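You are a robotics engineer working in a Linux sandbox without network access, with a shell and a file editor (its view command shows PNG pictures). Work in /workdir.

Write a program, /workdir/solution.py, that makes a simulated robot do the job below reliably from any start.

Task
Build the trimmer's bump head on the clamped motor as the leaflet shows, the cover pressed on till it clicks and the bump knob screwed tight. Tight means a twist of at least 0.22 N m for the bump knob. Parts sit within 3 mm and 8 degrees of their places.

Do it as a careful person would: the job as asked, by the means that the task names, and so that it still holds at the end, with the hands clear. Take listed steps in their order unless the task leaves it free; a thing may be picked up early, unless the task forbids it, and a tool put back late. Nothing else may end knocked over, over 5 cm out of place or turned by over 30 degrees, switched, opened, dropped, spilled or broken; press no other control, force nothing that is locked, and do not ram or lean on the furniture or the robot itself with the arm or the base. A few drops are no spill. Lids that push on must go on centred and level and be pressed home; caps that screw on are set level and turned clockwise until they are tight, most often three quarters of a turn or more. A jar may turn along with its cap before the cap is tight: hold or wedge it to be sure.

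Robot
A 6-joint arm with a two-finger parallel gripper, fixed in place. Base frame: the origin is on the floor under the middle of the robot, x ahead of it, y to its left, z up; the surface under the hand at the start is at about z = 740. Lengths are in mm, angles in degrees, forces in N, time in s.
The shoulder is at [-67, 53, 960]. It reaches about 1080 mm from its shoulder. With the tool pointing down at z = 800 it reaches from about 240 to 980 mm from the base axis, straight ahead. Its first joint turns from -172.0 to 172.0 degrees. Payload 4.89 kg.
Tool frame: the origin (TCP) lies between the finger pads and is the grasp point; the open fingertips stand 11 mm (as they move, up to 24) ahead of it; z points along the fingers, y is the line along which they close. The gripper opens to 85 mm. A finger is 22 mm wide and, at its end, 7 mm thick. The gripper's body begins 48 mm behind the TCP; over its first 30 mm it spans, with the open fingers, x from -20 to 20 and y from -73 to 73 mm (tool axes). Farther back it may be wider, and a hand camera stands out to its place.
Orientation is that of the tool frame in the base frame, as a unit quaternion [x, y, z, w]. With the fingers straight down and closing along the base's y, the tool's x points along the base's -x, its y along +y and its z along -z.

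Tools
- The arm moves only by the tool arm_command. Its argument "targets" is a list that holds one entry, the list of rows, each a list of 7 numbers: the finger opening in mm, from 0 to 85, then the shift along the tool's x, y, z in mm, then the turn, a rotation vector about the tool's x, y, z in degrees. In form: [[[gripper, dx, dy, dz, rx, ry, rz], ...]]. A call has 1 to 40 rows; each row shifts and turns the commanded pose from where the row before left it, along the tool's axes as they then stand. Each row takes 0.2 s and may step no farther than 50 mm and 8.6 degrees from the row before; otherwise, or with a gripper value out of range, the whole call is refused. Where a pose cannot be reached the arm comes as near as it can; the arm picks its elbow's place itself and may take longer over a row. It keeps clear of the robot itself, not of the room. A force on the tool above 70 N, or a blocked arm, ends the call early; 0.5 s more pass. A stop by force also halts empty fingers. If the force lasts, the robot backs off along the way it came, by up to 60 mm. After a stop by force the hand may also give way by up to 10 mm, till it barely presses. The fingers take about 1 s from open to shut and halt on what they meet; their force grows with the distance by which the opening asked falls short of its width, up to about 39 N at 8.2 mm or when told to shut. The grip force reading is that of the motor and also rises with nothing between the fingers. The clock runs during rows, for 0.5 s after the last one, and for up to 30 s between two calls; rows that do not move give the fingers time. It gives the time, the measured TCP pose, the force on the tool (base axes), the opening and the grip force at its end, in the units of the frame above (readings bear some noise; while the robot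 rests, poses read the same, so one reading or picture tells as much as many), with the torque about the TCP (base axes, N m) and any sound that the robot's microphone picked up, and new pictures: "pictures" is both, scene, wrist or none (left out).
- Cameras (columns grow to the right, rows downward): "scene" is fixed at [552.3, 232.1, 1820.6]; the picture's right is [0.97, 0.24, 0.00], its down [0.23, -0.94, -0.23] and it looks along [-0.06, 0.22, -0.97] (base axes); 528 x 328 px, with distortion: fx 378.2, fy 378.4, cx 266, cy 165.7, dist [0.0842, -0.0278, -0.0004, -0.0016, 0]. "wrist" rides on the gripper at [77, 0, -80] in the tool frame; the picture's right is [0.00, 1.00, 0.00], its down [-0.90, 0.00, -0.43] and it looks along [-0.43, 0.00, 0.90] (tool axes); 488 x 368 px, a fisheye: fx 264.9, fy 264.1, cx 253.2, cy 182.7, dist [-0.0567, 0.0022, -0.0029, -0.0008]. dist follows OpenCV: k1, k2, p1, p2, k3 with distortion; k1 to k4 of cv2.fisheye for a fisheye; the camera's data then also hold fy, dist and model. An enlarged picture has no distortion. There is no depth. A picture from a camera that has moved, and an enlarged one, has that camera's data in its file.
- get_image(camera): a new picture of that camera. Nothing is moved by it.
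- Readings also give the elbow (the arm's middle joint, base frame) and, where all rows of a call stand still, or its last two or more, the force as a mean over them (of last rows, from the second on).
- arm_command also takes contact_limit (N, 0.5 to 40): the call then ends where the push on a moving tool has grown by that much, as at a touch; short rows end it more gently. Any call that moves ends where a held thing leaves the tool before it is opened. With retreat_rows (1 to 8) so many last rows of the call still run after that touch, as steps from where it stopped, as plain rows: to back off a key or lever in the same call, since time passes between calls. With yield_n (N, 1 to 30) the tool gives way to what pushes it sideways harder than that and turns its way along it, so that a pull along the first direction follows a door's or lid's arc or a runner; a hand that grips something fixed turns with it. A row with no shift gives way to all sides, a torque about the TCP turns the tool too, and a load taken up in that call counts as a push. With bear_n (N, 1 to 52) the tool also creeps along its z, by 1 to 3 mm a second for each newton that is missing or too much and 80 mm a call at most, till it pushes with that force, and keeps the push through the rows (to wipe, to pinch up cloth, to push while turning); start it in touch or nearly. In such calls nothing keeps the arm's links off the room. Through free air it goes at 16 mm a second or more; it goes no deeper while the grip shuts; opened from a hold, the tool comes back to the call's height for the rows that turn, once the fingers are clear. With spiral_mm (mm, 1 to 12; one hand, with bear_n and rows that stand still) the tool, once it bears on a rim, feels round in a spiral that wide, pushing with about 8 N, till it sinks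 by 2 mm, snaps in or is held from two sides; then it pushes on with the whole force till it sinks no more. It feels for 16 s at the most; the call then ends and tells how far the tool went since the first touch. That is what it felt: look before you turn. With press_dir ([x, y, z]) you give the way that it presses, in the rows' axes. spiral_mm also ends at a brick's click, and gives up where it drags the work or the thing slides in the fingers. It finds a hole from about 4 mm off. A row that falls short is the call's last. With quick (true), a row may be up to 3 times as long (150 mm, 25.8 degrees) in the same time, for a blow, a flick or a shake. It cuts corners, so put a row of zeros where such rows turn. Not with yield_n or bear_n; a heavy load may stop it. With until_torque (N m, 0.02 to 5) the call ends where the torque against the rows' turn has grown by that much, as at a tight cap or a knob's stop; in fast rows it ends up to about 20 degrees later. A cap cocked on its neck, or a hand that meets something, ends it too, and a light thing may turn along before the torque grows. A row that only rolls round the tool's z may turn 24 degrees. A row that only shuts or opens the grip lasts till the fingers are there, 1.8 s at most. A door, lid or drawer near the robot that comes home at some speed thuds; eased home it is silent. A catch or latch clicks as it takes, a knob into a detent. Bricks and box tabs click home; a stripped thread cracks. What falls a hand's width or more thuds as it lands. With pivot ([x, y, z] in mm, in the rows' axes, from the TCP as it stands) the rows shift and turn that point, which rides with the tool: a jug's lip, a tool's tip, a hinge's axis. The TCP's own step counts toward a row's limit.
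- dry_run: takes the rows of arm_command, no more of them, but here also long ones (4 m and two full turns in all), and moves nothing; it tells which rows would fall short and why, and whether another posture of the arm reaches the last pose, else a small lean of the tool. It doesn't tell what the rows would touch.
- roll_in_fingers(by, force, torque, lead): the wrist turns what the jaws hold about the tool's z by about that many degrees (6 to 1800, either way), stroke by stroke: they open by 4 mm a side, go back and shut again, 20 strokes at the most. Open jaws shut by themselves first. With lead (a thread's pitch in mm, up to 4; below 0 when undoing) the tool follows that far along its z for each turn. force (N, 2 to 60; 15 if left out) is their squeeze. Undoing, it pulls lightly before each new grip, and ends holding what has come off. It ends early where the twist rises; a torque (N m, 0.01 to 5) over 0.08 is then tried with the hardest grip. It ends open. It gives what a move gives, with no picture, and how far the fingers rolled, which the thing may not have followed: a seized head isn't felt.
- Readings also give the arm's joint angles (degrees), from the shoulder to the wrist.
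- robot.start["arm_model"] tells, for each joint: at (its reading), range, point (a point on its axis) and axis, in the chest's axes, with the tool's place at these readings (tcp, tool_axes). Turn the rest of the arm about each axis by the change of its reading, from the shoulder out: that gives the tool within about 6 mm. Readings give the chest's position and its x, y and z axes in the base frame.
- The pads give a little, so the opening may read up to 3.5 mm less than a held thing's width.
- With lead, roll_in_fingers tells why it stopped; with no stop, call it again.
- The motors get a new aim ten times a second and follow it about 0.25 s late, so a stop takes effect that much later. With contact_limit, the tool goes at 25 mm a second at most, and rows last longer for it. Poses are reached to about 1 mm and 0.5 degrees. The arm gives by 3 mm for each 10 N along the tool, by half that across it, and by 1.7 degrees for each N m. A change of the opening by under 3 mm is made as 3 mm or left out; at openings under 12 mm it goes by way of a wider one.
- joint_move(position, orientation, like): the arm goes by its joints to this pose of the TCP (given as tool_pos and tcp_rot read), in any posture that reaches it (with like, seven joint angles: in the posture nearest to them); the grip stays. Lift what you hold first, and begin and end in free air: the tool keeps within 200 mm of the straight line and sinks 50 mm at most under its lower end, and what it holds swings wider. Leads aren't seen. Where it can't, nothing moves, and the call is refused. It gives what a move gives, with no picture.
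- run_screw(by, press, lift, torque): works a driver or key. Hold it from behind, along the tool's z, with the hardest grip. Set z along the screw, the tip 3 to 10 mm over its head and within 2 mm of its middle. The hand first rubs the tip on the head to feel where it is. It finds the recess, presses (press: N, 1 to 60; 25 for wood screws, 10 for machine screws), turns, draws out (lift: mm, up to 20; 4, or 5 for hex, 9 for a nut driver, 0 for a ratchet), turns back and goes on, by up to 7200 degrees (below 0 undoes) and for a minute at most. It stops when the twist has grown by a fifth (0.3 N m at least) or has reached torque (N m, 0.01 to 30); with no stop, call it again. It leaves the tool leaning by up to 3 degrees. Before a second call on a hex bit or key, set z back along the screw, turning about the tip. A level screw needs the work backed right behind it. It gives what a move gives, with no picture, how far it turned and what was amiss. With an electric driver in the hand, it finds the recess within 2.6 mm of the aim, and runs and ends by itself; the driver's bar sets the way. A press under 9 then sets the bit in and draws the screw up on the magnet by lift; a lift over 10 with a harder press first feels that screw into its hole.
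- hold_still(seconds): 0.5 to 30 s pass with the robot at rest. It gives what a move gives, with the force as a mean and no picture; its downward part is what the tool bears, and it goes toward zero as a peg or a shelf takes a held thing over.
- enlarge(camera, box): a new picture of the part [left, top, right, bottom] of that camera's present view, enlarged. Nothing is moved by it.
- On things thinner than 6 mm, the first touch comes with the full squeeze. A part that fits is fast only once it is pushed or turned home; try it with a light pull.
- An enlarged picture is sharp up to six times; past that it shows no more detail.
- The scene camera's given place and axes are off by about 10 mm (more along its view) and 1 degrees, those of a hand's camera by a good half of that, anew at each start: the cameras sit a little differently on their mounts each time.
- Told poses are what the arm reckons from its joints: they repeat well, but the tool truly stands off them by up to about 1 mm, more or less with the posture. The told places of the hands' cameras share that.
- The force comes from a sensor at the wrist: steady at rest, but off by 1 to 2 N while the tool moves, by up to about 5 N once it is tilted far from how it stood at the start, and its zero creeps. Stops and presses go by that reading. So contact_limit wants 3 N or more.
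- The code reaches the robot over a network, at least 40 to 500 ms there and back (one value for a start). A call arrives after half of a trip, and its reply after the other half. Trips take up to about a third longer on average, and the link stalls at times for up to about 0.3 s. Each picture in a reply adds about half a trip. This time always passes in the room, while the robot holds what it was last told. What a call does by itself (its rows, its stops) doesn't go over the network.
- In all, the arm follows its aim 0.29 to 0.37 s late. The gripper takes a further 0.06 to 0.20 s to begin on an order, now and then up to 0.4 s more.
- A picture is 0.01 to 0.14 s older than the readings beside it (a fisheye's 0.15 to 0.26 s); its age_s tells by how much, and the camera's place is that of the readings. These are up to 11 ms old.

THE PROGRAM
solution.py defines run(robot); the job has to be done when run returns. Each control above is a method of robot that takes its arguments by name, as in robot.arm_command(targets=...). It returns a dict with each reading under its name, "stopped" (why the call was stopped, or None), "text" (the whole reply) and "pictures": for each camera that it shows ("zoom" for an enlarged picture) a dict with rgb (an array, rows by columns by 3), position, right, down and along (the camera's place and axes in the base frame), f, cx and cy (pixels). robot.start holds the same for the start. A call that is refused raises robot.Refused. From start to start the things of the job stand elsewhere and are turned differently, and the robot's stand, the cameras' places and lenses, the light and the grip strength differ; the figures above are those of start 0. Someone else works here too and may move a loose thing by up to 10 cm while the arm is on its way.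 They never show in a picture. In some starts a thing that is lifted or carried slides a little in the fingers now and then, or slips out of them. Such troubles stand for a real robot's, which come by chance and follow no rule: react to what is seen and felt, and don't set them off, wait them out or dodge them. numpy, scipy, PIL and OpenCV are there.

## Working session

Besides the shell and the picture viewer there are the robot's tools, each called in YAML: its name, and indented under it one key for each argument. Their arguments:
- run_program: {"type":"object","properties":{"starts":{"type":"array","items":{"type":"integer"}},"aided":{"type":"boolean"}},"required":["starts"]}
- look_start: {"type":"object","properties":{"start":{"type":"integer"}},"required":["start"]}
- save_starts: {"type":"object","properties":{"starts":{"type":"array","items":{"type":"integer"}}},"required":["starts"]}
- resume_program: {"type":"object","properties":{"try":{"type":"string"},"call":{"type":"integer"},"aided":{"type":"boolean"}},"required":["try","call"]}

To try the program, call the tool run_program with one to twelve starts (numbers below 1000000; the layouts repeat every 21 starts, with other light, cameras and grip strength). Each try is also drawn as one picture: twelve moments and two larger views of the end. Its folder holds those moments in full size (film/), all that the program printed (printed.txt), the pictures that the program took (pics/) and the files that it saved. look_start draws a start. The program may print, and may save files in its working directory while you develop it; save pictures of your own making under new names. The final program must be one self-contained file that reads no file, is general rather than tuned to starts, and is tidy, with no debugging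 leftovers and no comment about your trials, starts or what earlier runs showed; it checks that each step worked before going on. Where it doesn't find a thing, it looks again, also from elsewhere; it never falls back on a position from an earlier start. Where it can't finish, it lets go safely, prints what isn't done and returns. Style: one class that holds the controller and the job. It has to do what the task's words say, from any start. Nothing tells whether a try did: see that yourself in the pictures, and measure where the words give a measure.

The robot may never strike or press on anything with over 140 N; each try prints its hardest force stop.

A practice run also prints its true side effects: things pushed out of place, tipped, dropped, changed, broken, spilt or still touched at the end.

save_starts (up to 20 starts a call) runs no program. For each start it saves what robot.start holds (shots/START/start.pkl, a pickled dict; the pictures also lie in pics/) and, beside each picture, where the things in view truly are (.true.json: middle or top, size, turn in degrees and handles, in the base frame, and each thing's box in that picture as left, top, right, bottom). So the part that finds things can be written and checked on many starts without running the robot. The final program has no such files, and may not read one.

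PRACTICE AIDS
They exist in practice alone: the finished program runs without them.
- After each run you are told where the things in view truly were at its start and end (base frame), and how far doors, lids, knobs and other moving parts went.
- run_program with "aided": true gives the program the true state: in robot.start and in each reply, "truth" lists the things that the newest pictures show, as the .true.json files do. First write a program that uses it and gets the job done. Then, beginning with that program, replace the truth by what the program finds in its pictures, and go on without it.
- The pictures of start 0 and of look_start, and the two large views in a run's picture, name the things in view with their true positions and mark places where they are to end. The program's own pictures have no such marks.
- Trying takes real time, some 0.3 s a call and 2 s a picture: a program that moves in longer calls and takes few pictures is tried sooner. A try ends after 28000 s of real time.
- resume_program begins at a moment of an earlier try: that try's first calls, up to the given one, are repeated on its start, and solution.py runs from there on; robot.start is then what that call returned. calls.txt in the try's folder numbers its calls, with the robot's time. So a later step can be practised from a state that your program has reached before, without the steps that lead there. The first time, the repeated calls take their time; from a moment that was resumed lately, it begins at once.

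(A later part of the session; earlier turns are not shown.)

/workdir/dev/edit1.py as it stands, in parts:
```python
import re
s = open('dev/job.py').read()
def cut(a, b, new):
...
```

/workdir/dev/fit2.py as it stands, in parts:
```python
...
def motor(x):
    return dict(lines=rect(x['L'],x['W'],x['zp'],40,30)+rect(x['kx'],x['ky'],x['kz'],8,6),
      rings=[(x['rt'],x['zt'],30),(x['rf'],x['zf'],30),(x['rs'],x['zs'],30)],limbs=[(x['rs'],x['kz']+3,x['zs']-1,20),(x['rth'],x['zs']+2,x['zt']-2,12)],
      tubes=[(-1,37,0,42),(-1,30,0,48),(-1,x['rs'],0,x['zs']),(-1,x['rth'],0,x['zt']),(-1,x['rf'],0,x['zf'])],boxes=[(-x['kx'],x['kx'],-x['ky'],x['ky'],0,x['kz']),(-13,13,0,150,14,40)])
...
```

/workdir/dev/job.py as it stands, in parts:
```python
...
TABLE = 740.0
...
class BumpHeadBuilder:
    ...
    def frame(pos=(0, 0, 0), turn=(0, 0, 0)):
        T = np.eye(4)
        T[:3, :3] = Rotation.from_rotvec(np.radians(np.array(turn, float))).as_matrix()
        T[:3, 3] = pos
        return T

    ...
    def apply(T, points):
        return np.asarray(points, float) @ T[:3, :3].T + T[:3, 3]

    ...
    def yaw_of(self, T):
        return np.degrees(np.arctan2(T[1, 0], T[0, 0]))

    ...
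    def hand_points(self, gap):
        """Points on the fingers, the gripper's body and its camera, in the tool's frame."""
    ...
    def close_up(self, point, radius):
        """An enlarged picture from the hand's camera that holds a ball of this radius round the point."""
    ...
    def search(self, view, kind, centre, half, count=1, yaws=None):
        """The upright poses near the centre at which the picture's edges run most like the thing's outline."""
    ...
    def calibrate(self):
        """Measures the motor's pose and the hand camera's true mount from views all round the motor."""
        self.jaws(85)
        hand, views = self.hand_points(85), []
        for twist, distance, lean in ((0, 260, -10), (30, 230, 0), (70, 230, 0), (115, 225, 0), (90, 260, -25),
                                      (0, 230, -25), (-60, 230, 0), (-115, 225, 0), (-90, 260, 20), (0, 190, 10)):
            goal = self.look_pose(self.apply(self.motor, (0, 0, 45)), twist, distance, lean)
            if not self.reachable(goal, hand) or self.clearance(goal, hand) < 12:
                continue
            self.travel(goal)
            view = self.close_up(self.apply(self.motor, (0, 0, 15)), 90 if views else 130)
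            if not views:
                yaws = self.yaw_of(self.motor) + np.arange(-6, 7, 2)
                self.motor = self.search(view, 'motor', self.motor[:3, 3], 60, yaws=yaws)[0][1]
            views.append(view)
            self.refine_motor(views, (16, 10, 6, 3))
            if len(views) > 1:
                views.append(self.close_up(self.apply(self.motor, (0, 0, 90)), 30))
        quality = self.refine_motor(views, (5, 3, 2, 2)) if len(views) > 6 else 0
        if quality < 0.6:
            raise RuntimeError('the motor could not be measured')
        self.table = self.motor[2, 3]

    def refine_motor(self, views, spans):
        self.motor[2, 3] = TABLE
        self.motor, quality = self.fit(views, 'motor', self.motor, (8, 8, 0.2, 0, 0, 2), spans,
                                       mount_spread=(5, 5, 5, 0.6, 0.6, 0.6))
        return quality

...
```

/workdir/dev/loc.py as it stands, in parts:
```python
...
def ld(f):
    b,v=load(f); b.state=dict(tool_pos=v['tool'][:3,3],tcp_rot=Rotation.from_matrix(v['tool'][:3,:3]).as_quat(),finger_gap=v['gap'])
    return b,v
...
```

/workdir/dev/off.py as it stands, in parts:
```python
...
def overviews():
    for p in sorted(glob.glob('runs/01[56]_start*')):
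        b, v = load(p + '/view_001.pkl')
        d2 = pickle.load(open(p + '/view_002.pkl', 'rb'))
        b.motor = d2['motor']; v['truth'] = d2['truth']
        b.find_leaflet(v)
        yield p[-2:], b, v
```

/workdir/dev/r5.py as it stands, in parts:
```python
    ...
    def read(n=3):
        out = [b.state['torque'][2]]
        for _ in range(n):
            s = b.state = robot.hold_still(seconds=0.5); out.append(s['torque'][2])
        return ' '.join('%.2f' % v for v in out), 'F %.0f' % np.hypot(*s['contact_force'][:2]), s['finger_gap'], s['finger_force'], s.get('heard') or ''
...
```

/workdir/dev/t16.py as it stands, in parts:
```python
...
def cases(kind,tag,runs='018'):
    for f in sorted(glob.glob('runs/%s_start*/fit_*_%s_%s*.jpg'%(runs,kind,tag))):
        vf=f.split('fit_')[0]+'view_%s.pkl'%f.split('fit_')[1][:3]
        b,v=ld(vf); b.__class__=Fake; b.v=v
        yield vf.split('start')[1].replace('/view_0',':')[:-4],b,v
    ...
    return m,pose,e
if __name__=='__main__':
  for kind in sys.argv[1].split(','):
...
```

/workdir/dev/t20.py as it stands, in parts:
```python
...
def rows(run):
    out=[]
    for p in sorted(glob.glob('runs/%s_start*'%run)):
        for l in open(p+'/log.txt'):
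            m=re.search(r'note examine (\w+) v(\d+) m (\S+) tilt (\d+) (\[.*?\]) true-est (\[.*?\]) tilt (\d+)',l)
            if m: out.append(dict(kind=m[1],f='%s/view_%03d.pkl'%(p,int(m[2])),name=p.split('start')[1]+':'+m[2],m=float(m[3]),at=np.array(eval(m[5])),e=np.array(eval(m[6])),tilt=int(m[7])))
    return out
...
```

View /workdir/v/a.png

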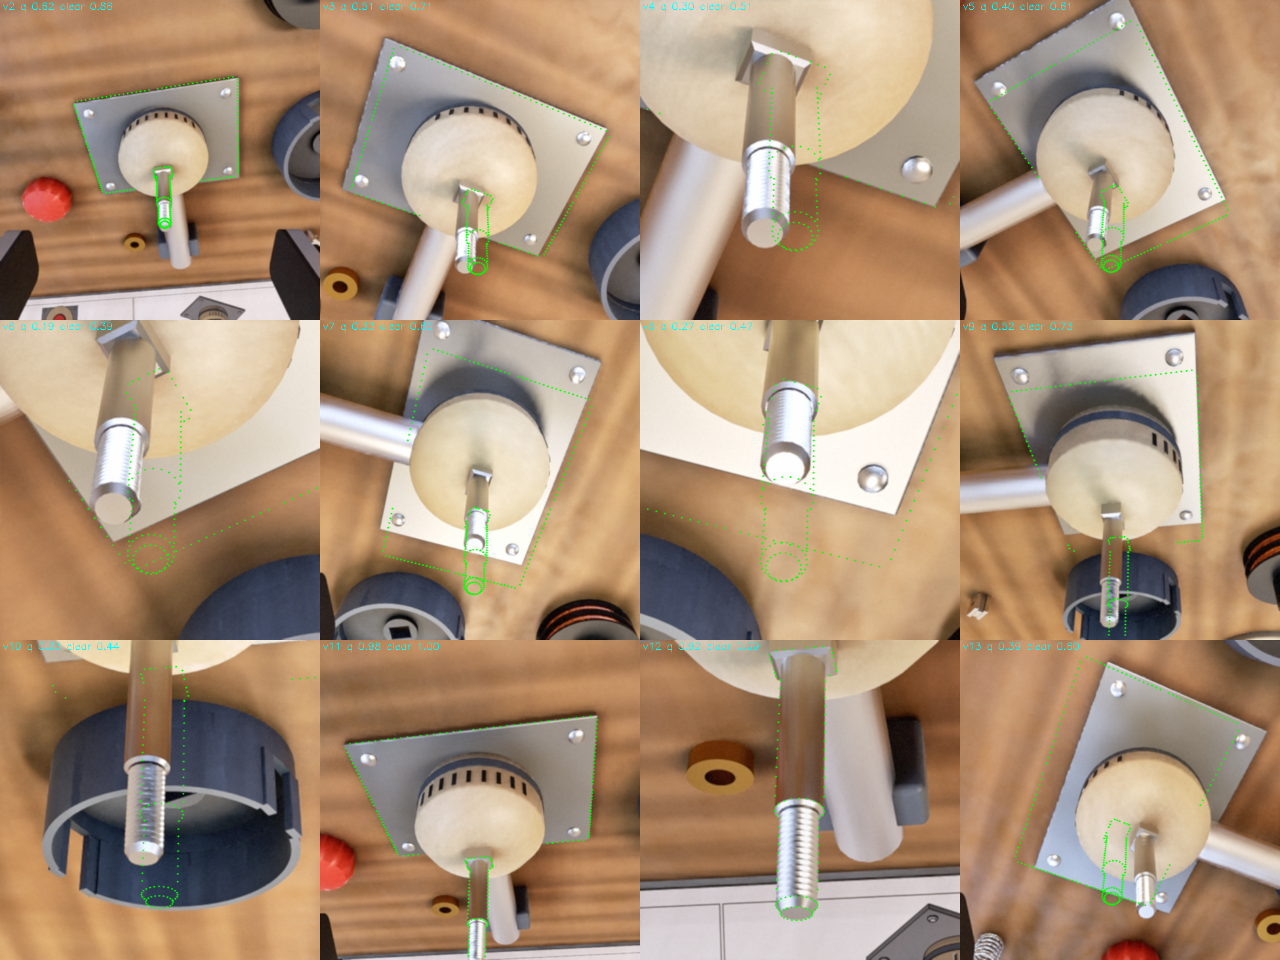

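```bash
cd /workdir && python3 - <<'EOF'
p='dev/job.py'; s=open(p).read()
def rep(a,b,n=1):
    global s
    assert s.count(a)==n,(s.count(a),a)
    s=s.replace(a,b)
rep("hand, views = self.hand_points(85), []","hand, views, sightings = self.hand_points(85), [], []")
rep('''            view = self.close_up(self.apply(self.motor, (0, 0, 15)), 90 if views else 130)
            if not views:
                yaws = self.yaw_of(self.motor) + np.arange(-6, 7, 2)
                self.motor = self.search(view, 'motor', self.motor[:3, 3], 60, yaws=yaws)[0][1]
            views.append(view)
''','''            views.append(self.close_up(self.apply(self.motor, (0, 0, 15)), 90 if views else 130))
            self.place_motor(views[-1], sightings)
''')
rep('''    def refine_motor(self, views, spans):
''','''    def place_motor(self, view, sightings):
        """Finds the motor in one more view, and splits where it seems to be into its place and the camera's shift on its mount."""
        self.mounts['wrist'] = np.eye(4)
        score, seen = self.search(view, 'motor', self.motor[:3, 3], 60, yaws=self.yaw_of(self.motor) + np.arange(-6, 7, 2))[0]
        axes, ray = view['told'][:3, :3], (seen - view['told'])[:3, 3]
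        sightings.extend(score * np.c_[np.eye(2), np.outer(ray[:2] / ray[2], axes[2]) - axes[:2], seen[:2, 3]])
        rows = np.vstack([*sightings, 0.15 * np.eye(6)[2:5]])
        x, y, *shift = np.linalg.lstsq(rows[:, :5], rows[:, 5], rcond=None)[0]
        self.motor, self.mounts['wrist'] = self.frame((x, y, TABLE), (0, 0, self.yaw_of(seen))), self.frame(shift)

    def refine_motor(self, views, spans):
''')
open(p,'w').write(s)
EOF
export OMP_NUM_THREADS=1 OPENBLAS_NUM_THREADS=1; nproc; cat > dev/t40.py <<'EOF'
from t16 import *
from multiprocessing import Pool
def one(a):
    p,extra=a
    m=re.search(r'motor q ([\d.]+) (\d+) mount \[(.*?)\] at \[(.*?)\]',open(p+'/log.txt').read())
    if not m: return None
    n=int(m[2]); b,v0=ld(p+'/view_002.pkl'); vs=[ld(p+'/view_%03d.pkl'%i)[1] for i in range(2,2+n)]
    rng=np.random.default_rng(n+int(p.split('start')[1])); d=rng.normal(size=3); d*=extra/np.linalg.norm(d)
    for v in vs: v['told']=v['told']@b.frame(d,rng.normal(size=3)*0)
    views,sight,scores=[],[],[]
    for i,v in enumerate(vs):
        views.append(v)
        if i==0 or i%2==1:
            b.place_motor(v,sight); scores.append(sight[-1][1]); b.refine_motor(views,(16,10,6,3))
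    q=b.refine_motor(views,(5,3,2,2))
    old=np.array(m[4].replace('|','').split(),float)
    return p[5:],float(m[1]),q,np.hypot(*(b.motor[:2,3]-old[:2])),b.motor[2,3]-old[2],min(scores),np.linalg.norm((b.frame(d)@b.mounts['wrist'])[:3,3])
if __name__=='__main__':
    ps=[p for r in sys.argv[2].split(',') for p in sorted(glob.glob('runs/%s_start*'%r))]
    with Pool(4) as P: R=[r for r in P.map(one,[(p,float(sys.argv[1])) for p in ps]) if r]
    A=np.array([r[1:] for r in R])
    print(len(R),'q old/new med',np.median(A[:,:2],0).round(2).tolist(),'shift med %.2f'%np.median(A[:,2]),'min search score %.2f'%A[:,4].min(),'mount max %.0f'%A[:,5].max())
    for r in R:
        if r[2]<r[1]-0.03 or r[3]>0.35 or r[2]<0.7 or abs(r[4])>0.4: print(r[0],*['%.2f'%x for x in r[1:]])
EOF
time python3 dev/t40.py 0 029,030,032,038
```

```text
1
42 q old/new med [0.85, 0.85] shift med 0.04 min search score 0.53 mount max 16
029_start86 0.86 0.71 0.09 0.19 0.59 13.44
030_start95 0.88 0.67 0.04 -0.65 0.57 16.30
030_start98 0.82 0.57 0.45 -0.05 0.62 9.16
032_start117 0.83 0.62 0.05 0.09 0.60 9.10
032_start126 0.91 0.82 0.06 0.71 0.60 13.01
032_start127 0.89 0.70 0.06 0.39 0.59 13.42
038_start131 0.90 0.72 0.05 0.87 0.59 13.70
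038_start132 0.41 0.87 13.86 -0.47 0.64 11.41
038_start140 0.88 0.74 0.09 -0.41 0.59 5.43
real	1m22.927s
user	2m39.439s
sys	0m1.287s
```

```bash
cd /workdir; ls -la . dev | head -80; wc -l dev/job.py dev/job_v6_final12of12.py solution.py; cmp solution.py dev/job_v6_final12of12.py && echo same
```

```text
.:
total 104
drwxr-xr-x   8 agent agent  4096 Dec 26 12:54 .
drwxr-xr-x  22 root  root   4096 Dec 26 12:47 ..
drwxr-xr-x   2 agent agent  4096 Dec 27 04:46 dev
-rw-r--r--   1 agent agent   782 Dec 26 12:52 mont.py
drwxr-xr-x   2 agent agent  4096 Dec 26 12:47 pics
drwxr-xr-x 164 agent agent  4096 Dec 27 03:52 runs
drwxr-xr-x  22 agent agent  4096 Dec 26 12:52 shots
-rw-r--r--   1 agent agent 67213 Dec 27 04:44 solution.py
drwxr-xr-x   3 agent agent  4096 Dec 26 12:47 start0
drwxr-xr-x   3 agent agent  4096 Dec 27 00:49 v

dev:
total 952
drwxr-xr-x 2 agent agent  4096 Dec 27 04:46 .
drwxr-xr-x 8 agent agent  4096 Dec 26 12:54 ..
-rw-r--r-- 1 agent agent  3932 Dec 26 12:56 base.py
-rw-r--r-- 1 agent agent 14425 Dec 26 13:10 core.py
-rw-r--r-- 1 agent agent 18455 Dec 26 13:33 core2.py
-rw-r--r-- 1 agent agent  1058 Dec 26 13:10 dbg.py
-rw-r--r-- 1 agent agent  5037 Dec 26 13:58 dbg2.py
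-rw-r--r-- 1 agent agent  6696 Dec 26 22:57 dbg3.py
-rw-r--r-- 1 agent agent  3040 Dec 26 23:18 drop.py
-rw-r--r-- 1 agent agent  2997 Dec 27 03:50 drop2.py
-rw-r--r-- 1 agent agent  1061 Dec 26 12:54 e1.py
-rw-r--r-- 1 agent agent  1953 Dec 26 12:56 e2.py
-rw-r--r-- 1 agent agent  1554 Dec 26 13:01 e3.py
-rw-r--r-- 1 agent agent  3892 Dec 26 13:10 e4.py
-rw-r--r-- 1 agent agent  3698 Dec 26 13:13 e5.py
-rw-r--r-- 1 agent agent   936 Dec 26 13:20 e6.py
-rw-r--r-- 1 agent agent 28887 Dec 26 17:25 edit1.py
-rw-r--r-- 1 agent agent   163 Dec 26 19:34 ex.py
-rw-r--r-- 1 agent agent  1465 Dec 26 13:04 fit0.py
-rw-r--r-- 1 agent agent   979 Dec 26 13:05 fit1.py
-rw-r--r-- 1 agent agent  1153 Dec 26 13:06 fit2.py
-rw-r--r-- 1 agent agent  3982 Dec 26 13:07 fit3.py
-rw-r--r-- 1 agent agent   860 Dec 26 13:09 fit4.py
-rw-r--r-- 1 agent agent  2381 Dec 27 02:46 flip.py
-rw-r--r-- 1 agent agent   986 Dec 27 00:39 insp.py
-rw-r--r-- 1 agent agent 73708 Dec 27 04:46 job.py
-rw-r--r-- 1 agent agent 44933 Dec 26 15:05 job_v1.py
-rw-r--r-- 1 agent agent 52782 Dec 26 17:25 job_v2.py
-rw-r--r-- 1 agent agent 60869 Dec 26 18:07 job_v3.py
-rw-r--r-- 1 agent agent 64648 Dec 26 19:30 job_v4.py
-rw-r--r-- 1 agent agent 66861 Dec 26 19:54 job_v5.py
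-rw-r--r-- 1 agent agent 67213 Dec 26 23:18 job_v6.py
-rw-r--r-- 1 agent agent 67213 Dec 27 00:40 job_v6_final12of12.py
-rw-r--r-- 1 agent agent 69234 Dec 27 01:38 job_v7a.py
-rw-r--r-- 1 agent agent  3772 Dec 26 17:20 loc.py
-rw-r--r-- 1 agent agent  4941 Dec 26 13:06 mfit.py
-rw-r--r-- 1 agent agent  3362 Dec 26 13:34 motors.pkl
-rw-r--r-- 1 agent agent   680 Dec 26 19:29 notes.py
-rw-r--r-- 1 agent agent  1114 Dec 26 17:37 off.py
-rw-r--r-- 1 agent agent  1157 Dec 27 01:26 probe_lean.py
-rw-r--r-- 1 agent agent   635 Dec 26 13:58 r1.py
-rw-r--r-- 1 agent agent  1175 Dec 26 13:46 r2.py
-rw-r--r-- 1 agent agent  1135 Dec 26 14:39 r3.py
-rw-r--r-- 1 agent agent   182 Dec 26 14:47 r4.py
-rw-r--r-- 1 agent agent  1656 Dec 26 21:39 r5.py
-rw-r--r-- 1 agent agent  2594 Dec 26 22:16 r6.py
-rw-r--r-- 1 agent agent  1850 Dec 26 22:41 r7.py
-rw-r--r-- 1 agent agent   683 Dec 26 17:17 raw.py
-rwxr-xr-x 1 agent agent   388 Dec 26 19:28 seg.sh
-rw-r--r-- 1 agent agent   845 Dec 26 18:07 summ.py
-rw-r--r-- 1 agent agent   652 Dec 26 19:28 summ2.py
-rw-r--r-- 1 agent agent   757 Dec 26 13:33 t1.py
-rw-r--r-- 1 agent agent   687 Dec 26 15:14 t10.py
-rw-r--r-- 1 agent agent   875 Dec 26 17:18 t11.py
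-rw-r--r-- 1 agent agent  1844 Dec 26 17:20 t12.py
-rw-r--r-- 1 agent agent  1063 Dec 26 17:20 t13.py
-rw-r--r-- 1 agent agent  1581 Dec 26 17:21 t14.py
-rw-r--r-- 1 agent agent  1570 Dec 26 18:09 t15.py
-rw-r--r-- 1 agent agent  1742 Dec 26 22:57 t16.py
-rw-r--r-- 1 agent agent   940 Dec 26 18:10 t17.py
-rw-r--r-- 1 agent agent  1270 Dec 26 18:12 t18.py
-rw-r--r-- 1 agent agent  1129 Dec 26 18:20 t19.py
-rw-r--r-- 1 agent agent  1123 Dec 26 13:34 t2.py
-rw-r--r-- 1 agent agent  2114 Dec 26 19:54 t20.py
-rw-r--r-- 1 agent agent   665 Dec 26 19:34 t21.py
  1278 dev/job.py
  1197 dev/job_v6_final12of12.py
  1197 solution.py
  3672 total
same
```

```bash
cd /workdir; sed -n 1,420p dev/job.py
```

```text
"""Builds the trimmer's bump head on the clamped motor.

Lengths are in mm and angles in degrees. Poses are 4 x 4 matrices in the base frame. A part's own frame has its
origin in the middle of its underside; the motor's lies on the table under the shaft, with y along the pole.
"""
from contextlib import suppress
from itertools import product

import cv2
import numpy as np
from scipy.spatial import cKDTree
from scipy.spatial.distance import cdist
from scipy.spatial.transform import Rotation

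TABLE = 740.0
HOUSING_FLOOR, SHAFT_TIP = 55.0, 117.0
TALLEST_PART, BOX_HEIGHT = 46.0, 80.0
TRAVEL = TABLE + SHAFT_TIP + 40.0
FINGER_REACH = ([0, 15, 25, 35, 45, 55, 70, 85], [24.3, 24.3, 24.0, 23.0, 21.8, 20.2, 16.3, 11.0])
WRIST_BACK, WRIST_LINK, WRIST_SIDE, WRIST_RADIUS, ARM_REACH = 242.0, 100.0, 134.0, 62.0, 806.0
ELBOW_ROOM, WRIST_ROOM = 510.0, 290.0
KNOB_PITCH, KNOB_SNUG, KNOB_TIGHT = 1.25, 0.33, 0.45
# the merit that a match needs where the part should be, upright on the open table, and to end the search for a better one
EXPECTED, ON_TABLE, CERTAIN = 0.75, 1.05, 1.5

# tips: height of the fingertips on the part; width: opening that holds it; wide: opening on the way to it;
# tint: the way in which its red, green and blue differ from the table's; stray: merit needed where it may have fallen
PARTS = dict(
    cover=dict(radius=52.6, height=19.0, tips=9.5, width=49.0, wide=62.0, tint=(1, 1, 1), stray=1.25),
    housing=dict(radius=47.5, height=36.0, tips=23.0, width=5.2, wide=20.0, tint=(-1, -1, 0), stray=1.25),
    spool=dict(radius=38.0, height=46.0, tips=27.0, width=36.8, wide=52.0, tint=(-1, -1, 0), stray=1.25),
    knob=dict(radius=23.0, height=25.0, tips=4.0, width=45.8, wide=58.0, tint=(1, -1, 0), stray=1.0),
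    eyelet=dict(radius=10.5, height=16.5, tips=7.0, width=12.0, wide=24.0, tint=(0, 0, 0), stray=1.3),
    collar=dict(radius=12.0, height=8.0, tips=1.5, width=23.9, wide=36.0, tint=(0, 1, -1), stray=1.25),
    spring=dict(radius=9.6, height=21.5, tips=8.0, width=19.6, wide=32.0, tint=(0, -1, 1), stray=0.9),
)
# where a fallen part is taken (distance from its axis, height and width), and the tilt from which it safely rights itself
FALLEN = dict(cover=(35, 5, 35.0, 70), spool=(0, 11, 75.5, 30), knob=(0, 9, 45.8, 30),
              eyelet=(0, 8, 12.0, 20), collar=(0, 4, 23.9, 30), spring=(0, 11, 19.6, 20))
# the small parts are the same either way up
SMALL = ('eyelet', 'collar', 'spring')
# the leaflet's order, with each part's place in the motor's frame
STEPS = [('housing', (0, 0, 50)), ('eyelet', (45.3, 0, 61)), ('eyelet', (-45.3, 0, 61)), ('spring', (0, 0, 59)),
         ('collar', (0, 0, 81)), ('spool', (0, 0, 55)), ('cover', (0, 0, 80)), ('knob', (0, 0, 101))]


class BumpHeadBuilder:
    def __init__(self, robot):
        self.robot = robot
        self.state = start = robot.start
        self.opening = 85.0
        self.shapes = self.make_shapes()
        self.fisheye = start['pictures']['wrist']
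        self.lens = self.inv(self.tool) @ self.camera_frame(self.fisheye)
        self.mounts = dict(wrist=np.eye(4), scene=np.eye(4))
        self.shoulder = np.add(start['chest position'], start['arm_model']['point'][0])
        self.table = TABLE
        self.motor = self.leaflet = self.clutter = self.held = None
        self.loose, self.built, self.trail, self.vain = [], [], [], []

    # ---------------------------------------------------------------- frames

    inv = staticmethod(np.linalg.inv)

    @staticmethod
    def frame(pos=(0, 0, 0), turn=(0, 0, 0)):
        T = np.eye(4)
        T[:3, :3] = Rotation.from_rotvec(np.radians(np.array(turn, float))).as_matrix()
        T[:3, 3] = pos
        return T

    @staticmethod
    def apply(T, points):
        return np.asarray(points, float) @ T[:3, :3].T + T[:3, 3]

    @staticmethod
    def turn_of(T):
        return np.degrees(Rotation.from_matrix(T[:3, :3]).as_rotvec())

    @staticmethod
    def wrap(angle, period=360.0):
        return (angle + period / 2) % period - period / 2

    @staticmethod
    def apart(A, B):
        return float(np.hypot(*(A - B)[:2, 3]))

    @staticmethod
    def tilt_of(axis):
        """The rotation vector that takes straight up to this axis."""
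        side = np.hypot(axis[0], axis[1])
        return np.degrees(np.arctan2(side, axis[2])) * np.array([-axis[1], axis[0], 0]) / (side + 1e-12)

    def yaw_of(self, T):
        return np.degrees(np.arctan2(T[1, 0], T[0, 0]))

    def bearing(self, point):
        return np.degrees(np.arctan2(point[1] - self.shoulder[1], point[0] - self.shoulder[0]))

    def upright(self, point, heading):
        return self.frame(point, (0, 0, heading)) @ self.frame(turn=(0, 180, 0))

    def raised(self, T, height):
        return self.frame((0, 0, height)) @ T

    def along(self, T, way, height):
        return self.frame(way * height / way[2]) @ T

    def middle(self, kind, pose):
        return self.apply(pose, (0, 0, PARTS[kind]['height'] / 2))

    def hull(self, kind, pose):
        return self.apply(pose, self.shapes[kind]['hull'])

    def resting(self, kind, place, pose):
        """The pose moved so that the part, turned as it is, lies with its middle over the place."""
        return self.frame(np.subtract(place, (*self.middle(kind, pose)[:2], self.hull(kind, pose)[:, 2].min()))) @ pose

    def turned(self, kind, pose, turns):
        """The pose turned about the plumb line through the part's middle, as far as that shows."""
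        if not self.shapes[kind]['period'] and abs(pose[2, 2]) > 0.98:
            return [pose]
        middle = self.middle(kind, pose)
        return [self.frame(middle, (0, 0, turn)) @ self.frame(-middle) @ pose for turn in turns]

    def alike(self, kind, pose):
        """The poses in which the part looks and fits just as in this one."""
        ends = [pose] + [pose @ self.frame((0, 0, PARTS[kind]['height']), (180, 0, 0))] * (kind in SMALL)
        return [end @ self.frame(turn=(0, 0, turn)) for end in ends for turn in range(0, 360, self.shapes[kind]['period'] or 10)]

    def twist(self, T):
        """How far a tool pose is turned about its own axis from facing away from the robot."""
        level = self.frame(turn=-self.tilt_of(-T[:3, 2])) @ T
        return self.wrap(self.yaw_of(level) + 180 - self.bearing(T[:3, 3]))

    @property
    def tool(self):
        T = self.frame(self.state['tool_pos'])
        T[:3, :3] = Rotation.from_quat(self.state['tcp_rot']).as_matrix()
        return T

    # ---------------------------------------------------------------- shapes

    @staticmethod
    def arc(radius, z, count, start=0.0, stop=360.0):
        t = np.radians(start + (stop - start) * (np.arange(count) + 0.5) / count)
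        return np.c_[radius * np.cos(t), radius * np.sin(t), 0 * t + z, -np.sin(t), np.cos(t), 0 * t]

    @staticmethod
    def line(a, b, count):
        a, b = np.array(a, float), np.array(b, float)
        share = (np.arange(count)[:, None] + 1) / (count + 1)
        return np.c_[a + share * (b - a), np.tile((b - a) / np.linalg.norm(b - a), (count, 1))]

    def make_shapes(self):
        """Edge points with their tangents, and solids (tubes and boxes), of everything that is looked for."""
        arc, line = self.arc, self.line

        def mirrored(*edges):
            return np.vstack([np.vstack(edges) * np.tile((x, y, 1), 2) for x in (1, -1) for y in (1, -1)])

        def rectangle(x, y, z, count):
            return mirrored(line((0, y, z), (x, y, z), count), line((x, 0, z), (x, y, z), count))

        def ribs(radius, z):
            t = np.radians(np.arange(0, 361, 7.5))
            r = radius - 1.55 * np.abs(np.sin(6 * t))
            corners = np.c_[r * np.cos(t), r * np.sin(t), 0 * t + z]
            return np.vstack([line(a, b, 1) for a, b in zip(corners, corners[1:])])

        def shape(top, lower=(), rough=(), under=(), limbs=(), tubes=(), boxes=(), period=0):
            hull = [arc(tube[1], z, 36)[:, :3] for tube in tubes for z in tube[2:]]
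            hull += [[(x, y, z) for x in box[:2] for y in box[2:4] for z in box[4:]] for box in boxes]
            return dict(outline=np.vstack([*top, *rough]), edges=np.vstack([*top, *lower]), under=under,
                        hull=np.vstack(hull), limbs=limbs, tubes=tubes, boxes=boxes, period=period)

        slant = np.tan(np.radians(30))
        eyelet = [(-6, -2.5, -8.5, 8.5, 0, 16.5), (2.5, 6, -8.5, 8.5, 0, 16.5), (-3, 3, -5.4, 5.4, 0, 16.5)]
        bores = [arc(2.6, x, 16)[:, (2, 0, 1, 5, 3, 4)] + (0, 0, 8.25, 0, 0, 0) for x in (-6, 6)]
        return dict(
            motor=shape([rectangle(69.7, 49.6, 4.1, 18)],
                        [rectangle(7, 5.25, 57.2, 3), arc(4.97, 95.1, 20), arc(3.96, 115.3, 24), arc(2.96, 117, 20)],
                        rough=[arc(38, 24, 60, 115, 425)] + [line((x, 45, 28), (x, 150, 28), 30) for x in (-13, 13)],
                        limbs=[(4.97, 60, 94, 14), (3.92, 97, 114, 8)],
                        tubes=[(-1, 37, 0, 43), (-1, 30, 0, 49), (-1, 4.97, 0, 95.1), (-1, 3.92, 0, 115.3), (-1, 2.96, 0, 117)],
                        boxes=[(-69.7, 69.7, -49.6, 49.6, 0, 4.1), (-7, 7, -5.25, 5.25, 0, 57.2), (-14, 14, 0, 150, 12, 42),
                               (-24, 24, 110, 142, 0, 32)], period=360),
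            leaflet=shape([line((-210, 0, 1), (210, 0, 1), 60)]
                          + [line((x, z * slant - 12, z), (x, z * slant + 12, z), 5) for x in (-210, 210) for z in (20, 55, 90, 125)],
                          boxes=[(-212, 212, z * slant - 2, 195, 0, z + 10) for z in range(0, 260, 10)], period=360),
            housing=shape([mirrored(arc(47.5, 36, 16, 19, 90), arc(44, 36, 16, 19, 90),
                                    line((43.6, 6.2, 36), (47, 6.2, 36), 3), line((47, 6.2, 36), (47, 13, 36), 4)),
                           arc(12.5, 9, 28), rectangle(7.45, 5.7, 9, 4)],
                          [arc(47.5, 0, 48), mirrored(*[line((x, 6.2, 12), (x, 6.2, 36), 6) for x in (43.6, 47)])],
                          tubes=[(-1, 47.5, 0, 5), (-1, 12.5, 0, 9), (44, 47.5, 0, 36)], period=180),
            eyelet=shape([mirrored(line((6, 0, 16.5), (6, 8.5, 16.5), 7), line((2.5, 8.5, 16.5), (6, 8.5, 16.5), 4),
                                   line((2.5, 5.4, 16.5), (2.5, 8.5, 16.5), 3), line((0, 5.4, 16.5), (2.5, 5.4, 16.5), 2))],
                         [mirrored(line((6, 8.5, 0), (6, 8.5, 16.5), 8), line((2.5, 8.5, 0), (2.5, 8.5, 16.5), 8),
                                   line((6, 0, 0), (6, 8.5, 0), 3), line((2.5, 8.5, 0), (6, 8.5, 0), 3))],
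                         under=[mirrored(line((2.5, 0, 0), (2.5, 8.5, 0), 4), line((2.5, 0, 16.5), (2.5, 5.4, 16.5), 3),
                                         line((0, 5.4, 0), (2.5, 5.4, 0), 2)), *bores], boxes=eyelet, period=180),
            web=shape([mirrored(*[line((0, 5.4, z), (2.2, 5.4, z), 6) for z in (0, 16.5)])], boxes=eyelet),
            spring=shape([arc(9.6, 21.1, 40), arc(8.2, 21.1, 40)], [arc(9.6, 0.4, 40)], under=[arc(9.6, z, 24) for z in (5, 9, 13, 17)],
                         limbs=[(9.6, 1, 21, 8)], tubes=[(8.2, 9.6, 0, 21.1)]),
            collar=shape([arc(12, 8, 48), arc(5.5, 8, 32)], [arc(12, 0, 48), arc(5.5, 0, 32)], limbs=[(12, 0, 8, 4)],
                         tubes=[(5.5, 12, 0, 8)]),
            spool=shape([arc(38, 24, 72), arc(19, 45, 40), arc(5.5, 46, 24)], [arc(38, 0, 60), arc(19, 24.1, 40)],
                        under=[arc(13.5, 0, 32), arc(38, 12, 48)], limbs=[(19, 24, 45, 6), (38, 0, 24, 6)],
                        tubes=[(5.5, 38, 0, 24), (5.5, 19, 0, 45)]),
            cover=shape([arc(52.6, 6.6, 72), arc(24, 19, 48), arc(20.4, 19, 48)], [arc(52.6, 0.4, 72), arc(24, 8.2, 48)],
                        under=[arc(49.7, 0, 72), arc(21.3, 4.5, 48)],
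                        tubes=[(49.7, 52.6, 0, 6.6), (20.4, 52.6, 4.5, 6.6), (20.4, 24, 5, 19)]),
            knob=shape([arc(20.1, 21.4, 72)], [ribs(24, 2)], under=[arc(21, 0, 48), arc(4.5, 0, 16), ribs(24, 15)],
                       limbs=[(23.8, 2, 15, 3)], tubes=[(-1, 20, 0, 21.4), (-1, 22.35, 0, 15)], period=30),
        )

    @staticmethod
    def reach(gap):
        """How far the fingertips stand ahead of the TCP."""
        return float(np.interp(gap, *FINGER_REACH))

    def fingers(self, gap):
        tip, inner = self.reach(gap), gap / 2
        boxes = [(-12, 12, inner, inner + 8.5, tip - 40, tip + 0.5), (-14, 14, inner + 2, inner + 35, -60, tip - 30)]
        return dict(tubes=(), boxes=boxes + [(a, b, -d, -c, e, f) for a, b, c, d, e, f in boxes])

    def hand_points(self, gap):
        """Points on the fingers, the gripper's body and its camera, in the tool's frame."""
        tip, inner = self.reach(gap), gap / 2
        slabs = [(-x, x, side * inner, side * (inner + y), tip - back) for side in (-1, 1)
                 for back, x, y in ((0, 11, 7), (18, 11, 8), (26, 11, 11), (34, 11, 15), (42, 14, 25), (50, 20, 31))]
        slabs += [(-20, 20, -54 - inner / 2.2, 54 + inner / 2.2, -48), (-20, 20, -61 - inner / 3.5, 61 + inner / 3.5, -62),
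                  (-38, 38, -45, 45, -76), (55, 100, -25, 25, -66), (40, 110, -25, 25, -90), (-48, 48, -48, 48, -150)]
        return np.array([(x, y, z) for x0, x1, y0, y1, z in slabs for pitch in [4 if z > -10 else 9]
                         for x in np.linspace(x0, x1, int((x1 - x0) / pitch) + 2)
                         for y in np.linspace(y0, y1, int(abs(y1 - y0) / pitch) + 2)])

    # ---------------------------------------------------------------- room and reach

    def things(self):
        fixed = [(kind, pose) for kind, pose in (('motor', self.motor), ('leaflet', self.leaflet)) if pose is not None]
        return fixed + [(part['kind'], part['pose']) for part in self.built + self.loose]

    def head(self):
        return [('motor', self.motor)] + [(part['kind'], part['pose']) for part in self.built]

    def room(self, points):
        """The distance of each point from the nearest known thing; only the housing counts as hollow."""
        room = np.full(len(points), 200.0)
        for kind, pose in self.things():
            x, y, z = self.apply(self.inv(pose), points).T
            r = np.hypot(x, y)
            for inner, outer, _, top in self.shapes[kind]['tubes']:
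                room = np.minimum(room, np.max([inner - r if inner > 30 else -z, r - outer, z - top, -z], axis=0))
            for x0, x1, y0, y1, _, top in self.shapes[kind]['boxes']:
                room = np.minimum(room, np.max([x0 - x, x - x1, y0 - y, y - y1, z - top, -z], axis=0))
        if self.clutter is not None:
            beside = self.clutter.query(points[:, :2], distance_upper_bound=200)[0] - 8
            room = np.minimum(room, np.maximum(beside, points[:, 2] - TABLE - BOX_HEIGHT))
        return room

    def ground(self, point):
        """The height of the flat surface under the point: the housing's floor, the motor's plate or the table."""
        x, y, z = self.apply(self.inv(self.motor), point)
        if self.built and 12.5 < np.hypot(x, y) < 42 and z > HOUSING_FLOOR:
            return self.table + HOUSING_FLOOR
        return self.table + 4.1 * (abs(x) < 69.7 and abs(y) < 49.6)

    def wrist(self, T):
        """The wrist's three joints for a tool pose."""
        last = T[:3, 3] - WRIST_BACK * T[:3, 2]
        angle = np.radians(self.bearing(last)) - np.arcsin(min(1.0, WRIST_SIDE / np.hypot(*(last - self.shoulder)[:2])))
        side = np.array([-np.sin(angle), np.cos(angle), 0])
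        link = np.cross(T[:3, 2], side)
        middle = last - WRIST_LINK * link / np.linalg.norm(link)
        return np.array([middle - WRIST_SIDE * side, middle, last])

    def reachable(self, T, hand):
        """Whether the arm can take this pose and rise from it, with hand and wrist clear of the table and of the arm itself."""
        joints = self.wrist(T)
        out, sideways = joints[0] - self.shoulder, T[:3, 2] @ (joints[1] - joints[0]) / WRIST_SIDE
        stretch = max(np.linalg.norm(out + (0, 0, rise)) for rise in (0, max(0.0, TRAVEL - T[2, 3])))
        if stretch > ARM_REACH or np.hypot(*out[:2]) < WRIST_ROOM or abs(sideways) > 0.75 or abs(self.twist(T)) > 140:
            return False
        if joints[:, 2].min() < TABLE + WRIST_RADIUS + 12:
            return False
        return bool((self.apply(T, hand)[:, 2] > self.table + np.where(hand[:, 2] > 0, 0.5, 7.0)).all())

    def clearance(self, T, hand):
        room = self.room(np.vstack([self.wrist(T), self.apply(T, hand)]))
        return min(room[:3].min() - WRIST_RADIUS, room[3:].min())

    # ---------------------------------------------------------------- motion

    def send(self, rows, rehearse=False, **options):
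        rows = [[self.opening] + [float(v) for v in row] for row in rows]
        for first in range(0, len(rows), 40):
            targets = [rows[first:first + 40]]
            if rehearse and "meet the robot's body" in self.robot.dry_run(targets=targets)['text']:
                raise InterruptedError('the arm would meet itself')
            self.state = self.robot.arm_command(targets=targets, **options)
            if self.held and not self.holding(self.held):
                self.trail.append((self.tool @ self.held['in_hand'])[:3, 3])
                self.held = None
                raise InterruptedError('the part slipped out of the fingers')
            if self.state['stopped']:
                break
        return self.state['stopped']

    def path(self, start, goal, step=40.0):
        """Poses on the direct way, kept off the robot's body and turning so that the last joint stays in its range."""
        ends = np.array([start[:3, 3], goal[:3, 3]]) - self.shoulder
        nearest = min(ELBOW_ROOM, *np.hypot(ends[:, 0], ends[:, 1]))

        def points(count):
            line = np.linspace(*ends, count + 1)
            line[:, :2] *= np.maximum(1, nearest / np.hypot(line[:, :1], line[:, 1:2]))
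            return self.shoulder + line

        tilts = [self.tilt_of(-T[:3, 2]) for T in (start, goal)]
        heading = self.bearing(start[:3, 3]) + self.twist(start)
        spin = self.twist(goal) - self.twist(start) + self.wrap(self.bearing(goal[:3, 3]) - self.bearing(start[:3, 3]))
        length = 40 * np.linalg.norm(np.diff(points(40), axis=0), axis=1).max()
        count = int(max(length / step, (abs(spin) + np.linalg.norm(tilts[1] - tilts[0])) / 8.2)) + 1
        return [self.frame(point, tilts[0] + share * (tilts[1] - tilts[0])) @ self.upright((0, 0, 0), heading + share * spin)
                for point, share in zip(points(count), np.linspace(0, 1, count + 1))]

    def follow(self, path, **options):
        """Runs through the poses, after a dry run if the tool leans far in one of them."""
        steps = [self.inv(a) @ b for a, b in zip(path, path[1:])]
        steep = max(T[2, 2] for T in path) > -0.8
        return self.send([[*s[:3, 3], *self.turn_of(s)] for s in steps], rehearse=steep, **options)

    def move(self, goal, step=40.0, **options):
        return self.follow(self.path(self.tool, goal, step), **options)

    def lift(self, height, step=40.0, **options):
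        return self.move(self.raised(self.tool, height), step, **options)

    def route(self, goal):
        """Poses up from here and over everything that stands between here and the goal; loads go slowly and low."""
        points, step = self.hand_points(self.state['finger_gap']), 40.0
        if self.held:
            points, step = np.vstack([points, self.hull(self.held['kind'], self.held['in_hand'])]), 20.0
        path, heights = self.path(self.tool, goal, step), []
        for T in path:
            T = self.raised(T, TABLE + TALLEST_PART + 10 - self.apply(T, points)[:, 2].min() if self.held else TRAVEL - T[2, 3])
            rise = next((rise for rise in range(0, 250, 10) if self.clearance(self.raised(T, rise), points) > 12), 250)
            heights.append(T[2, 3] + rise)
        heights[0], heights[-1] = max(heights[0], self.tool[2, 3]), max(heights[-1], goal[2, 3])
        rows = np.arange(len(path))
        heights = np.max(heights - 20.0 * np.abs(rows - rows[:, None]), axis=1)
        path = [self.raised(T, height - T[2, 3]) for T, height in zip(path, heights)]
        return self.path(self.tool, path[0], step) + path

    def travel(self, goal, **options):
        if self.apart(self.tool, goal) > 25 or np.linalg.norm(self.turn_of(self.inv(self.tool) @ goal)) > 20:
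            self.follow(self.route(goal))
        for _ in range(3):
            if np.linalg.norm((self.tool - goal)[:3, 3]) < 1.5 and np.linalg.norm(self.turn_of(self.inv(self.tool) @ goal)) < 1:
                return
            if self.move(goal, 25.0, **options):
                break
        if np.linalg.norm((self.tool - goal)[:3, 3]) > 5:
            raise InterruptedError('the arm did not get where it was sent')

    def settle(self, goal):
        """Homes in on the goal; the small hops carry the joints through their dead band."""
        for attempt in range(7):
            self.move(self.raised(goal, 1.2 * (attempt % 2)))
            if self.apart(self.tool, goal) < 0.25 + 0.03 * attempt:
                break

    def jaws(self, opening):
        if opening != self.opening:
            self.opening = float(opening)
            self.send([[0] * 6])

    # ---------------------------------------------------------------- pictures

    @staticmethod
    def camera_frame(picture):
        T = np.eye(4)
        T[:3, :3] = Rotation.from_matrix(np.array([picture['right'], picture['down'], picture['along']]).T).as_matrix()
        T[:3, 3] = picture['position']
        return T

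    def make_view(self, picture, camera):
        return dict(image=cv2.GaussianBlur(np.asarray(picture['rgb'], np.float32), (0, 0), 0.7), camera=camera,
                    told=self.camera_frame(picture), f=picture['f'], centre=np.array([picture['cx'], picture['cy']]),
                    tool=self.tool, gap=self.state['finger_gap'])

    def camera(self, view):
        return view['told'] @ self.mounts[view['camera']]

    def project(self, view, points):
        q = self.apply(self.inv(self.camera(view)), points)
        return view['centre'] + view['f'] * q[..., :2] / np.maximum(q[..., 2:], 1.0)

    def in_picture(self, view, points):
        pixels = self.project(view, points)
        return ((pixels > 4) & (pixels < np.array(view['image'].shape[1::-1]) - 5)).all(axis=-1)

    def close_up(self, point, radius):
        """An enlarged picture from the hand's camera that holds a ball of this radius round the point."""
        lens = self.fisheye
        q = self.apply(self.inv(self.tool @ self.lens @ self.mounts['wrist']), point)
        angle = np.arctan2(np.hypot(*q[:2]), q[2])
        out = lens['f'] * angle * (1 + lens['dist'][0] * angle ** 2)
        pixel = (lens['cx'], lens['cy']) + out * q[:2] / (np.hypot(*q[:2]) + 1e-9)
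        half = np.clip(lens['f'] * np.arctan(radius / np.linalg.norm(q)), 40, 180)
        pixel = np.clip(pixel, half, np.array(lens['rgb'].shape[1::-1]) - half)
        box = [int(round(v)) for v in (*(pixel - half), *(pixel + half))]
        return self.make_view(self.robot.enlarge(camera='wrist', box=box)['pictures']['zoom'], 'wrist')

    def overview(self, zoom=4):
        """The scene camera's whole view, pieced together from enlarged tiles."""
        scene = self.robot.start['pictures']['scene']
        height, width = scene['rgb'].shape[:2]
        whole = dict(scene, f=zoom * scene['f'], cx=zoom * scene['cx'], cy=zoom * scene['cy'],
```

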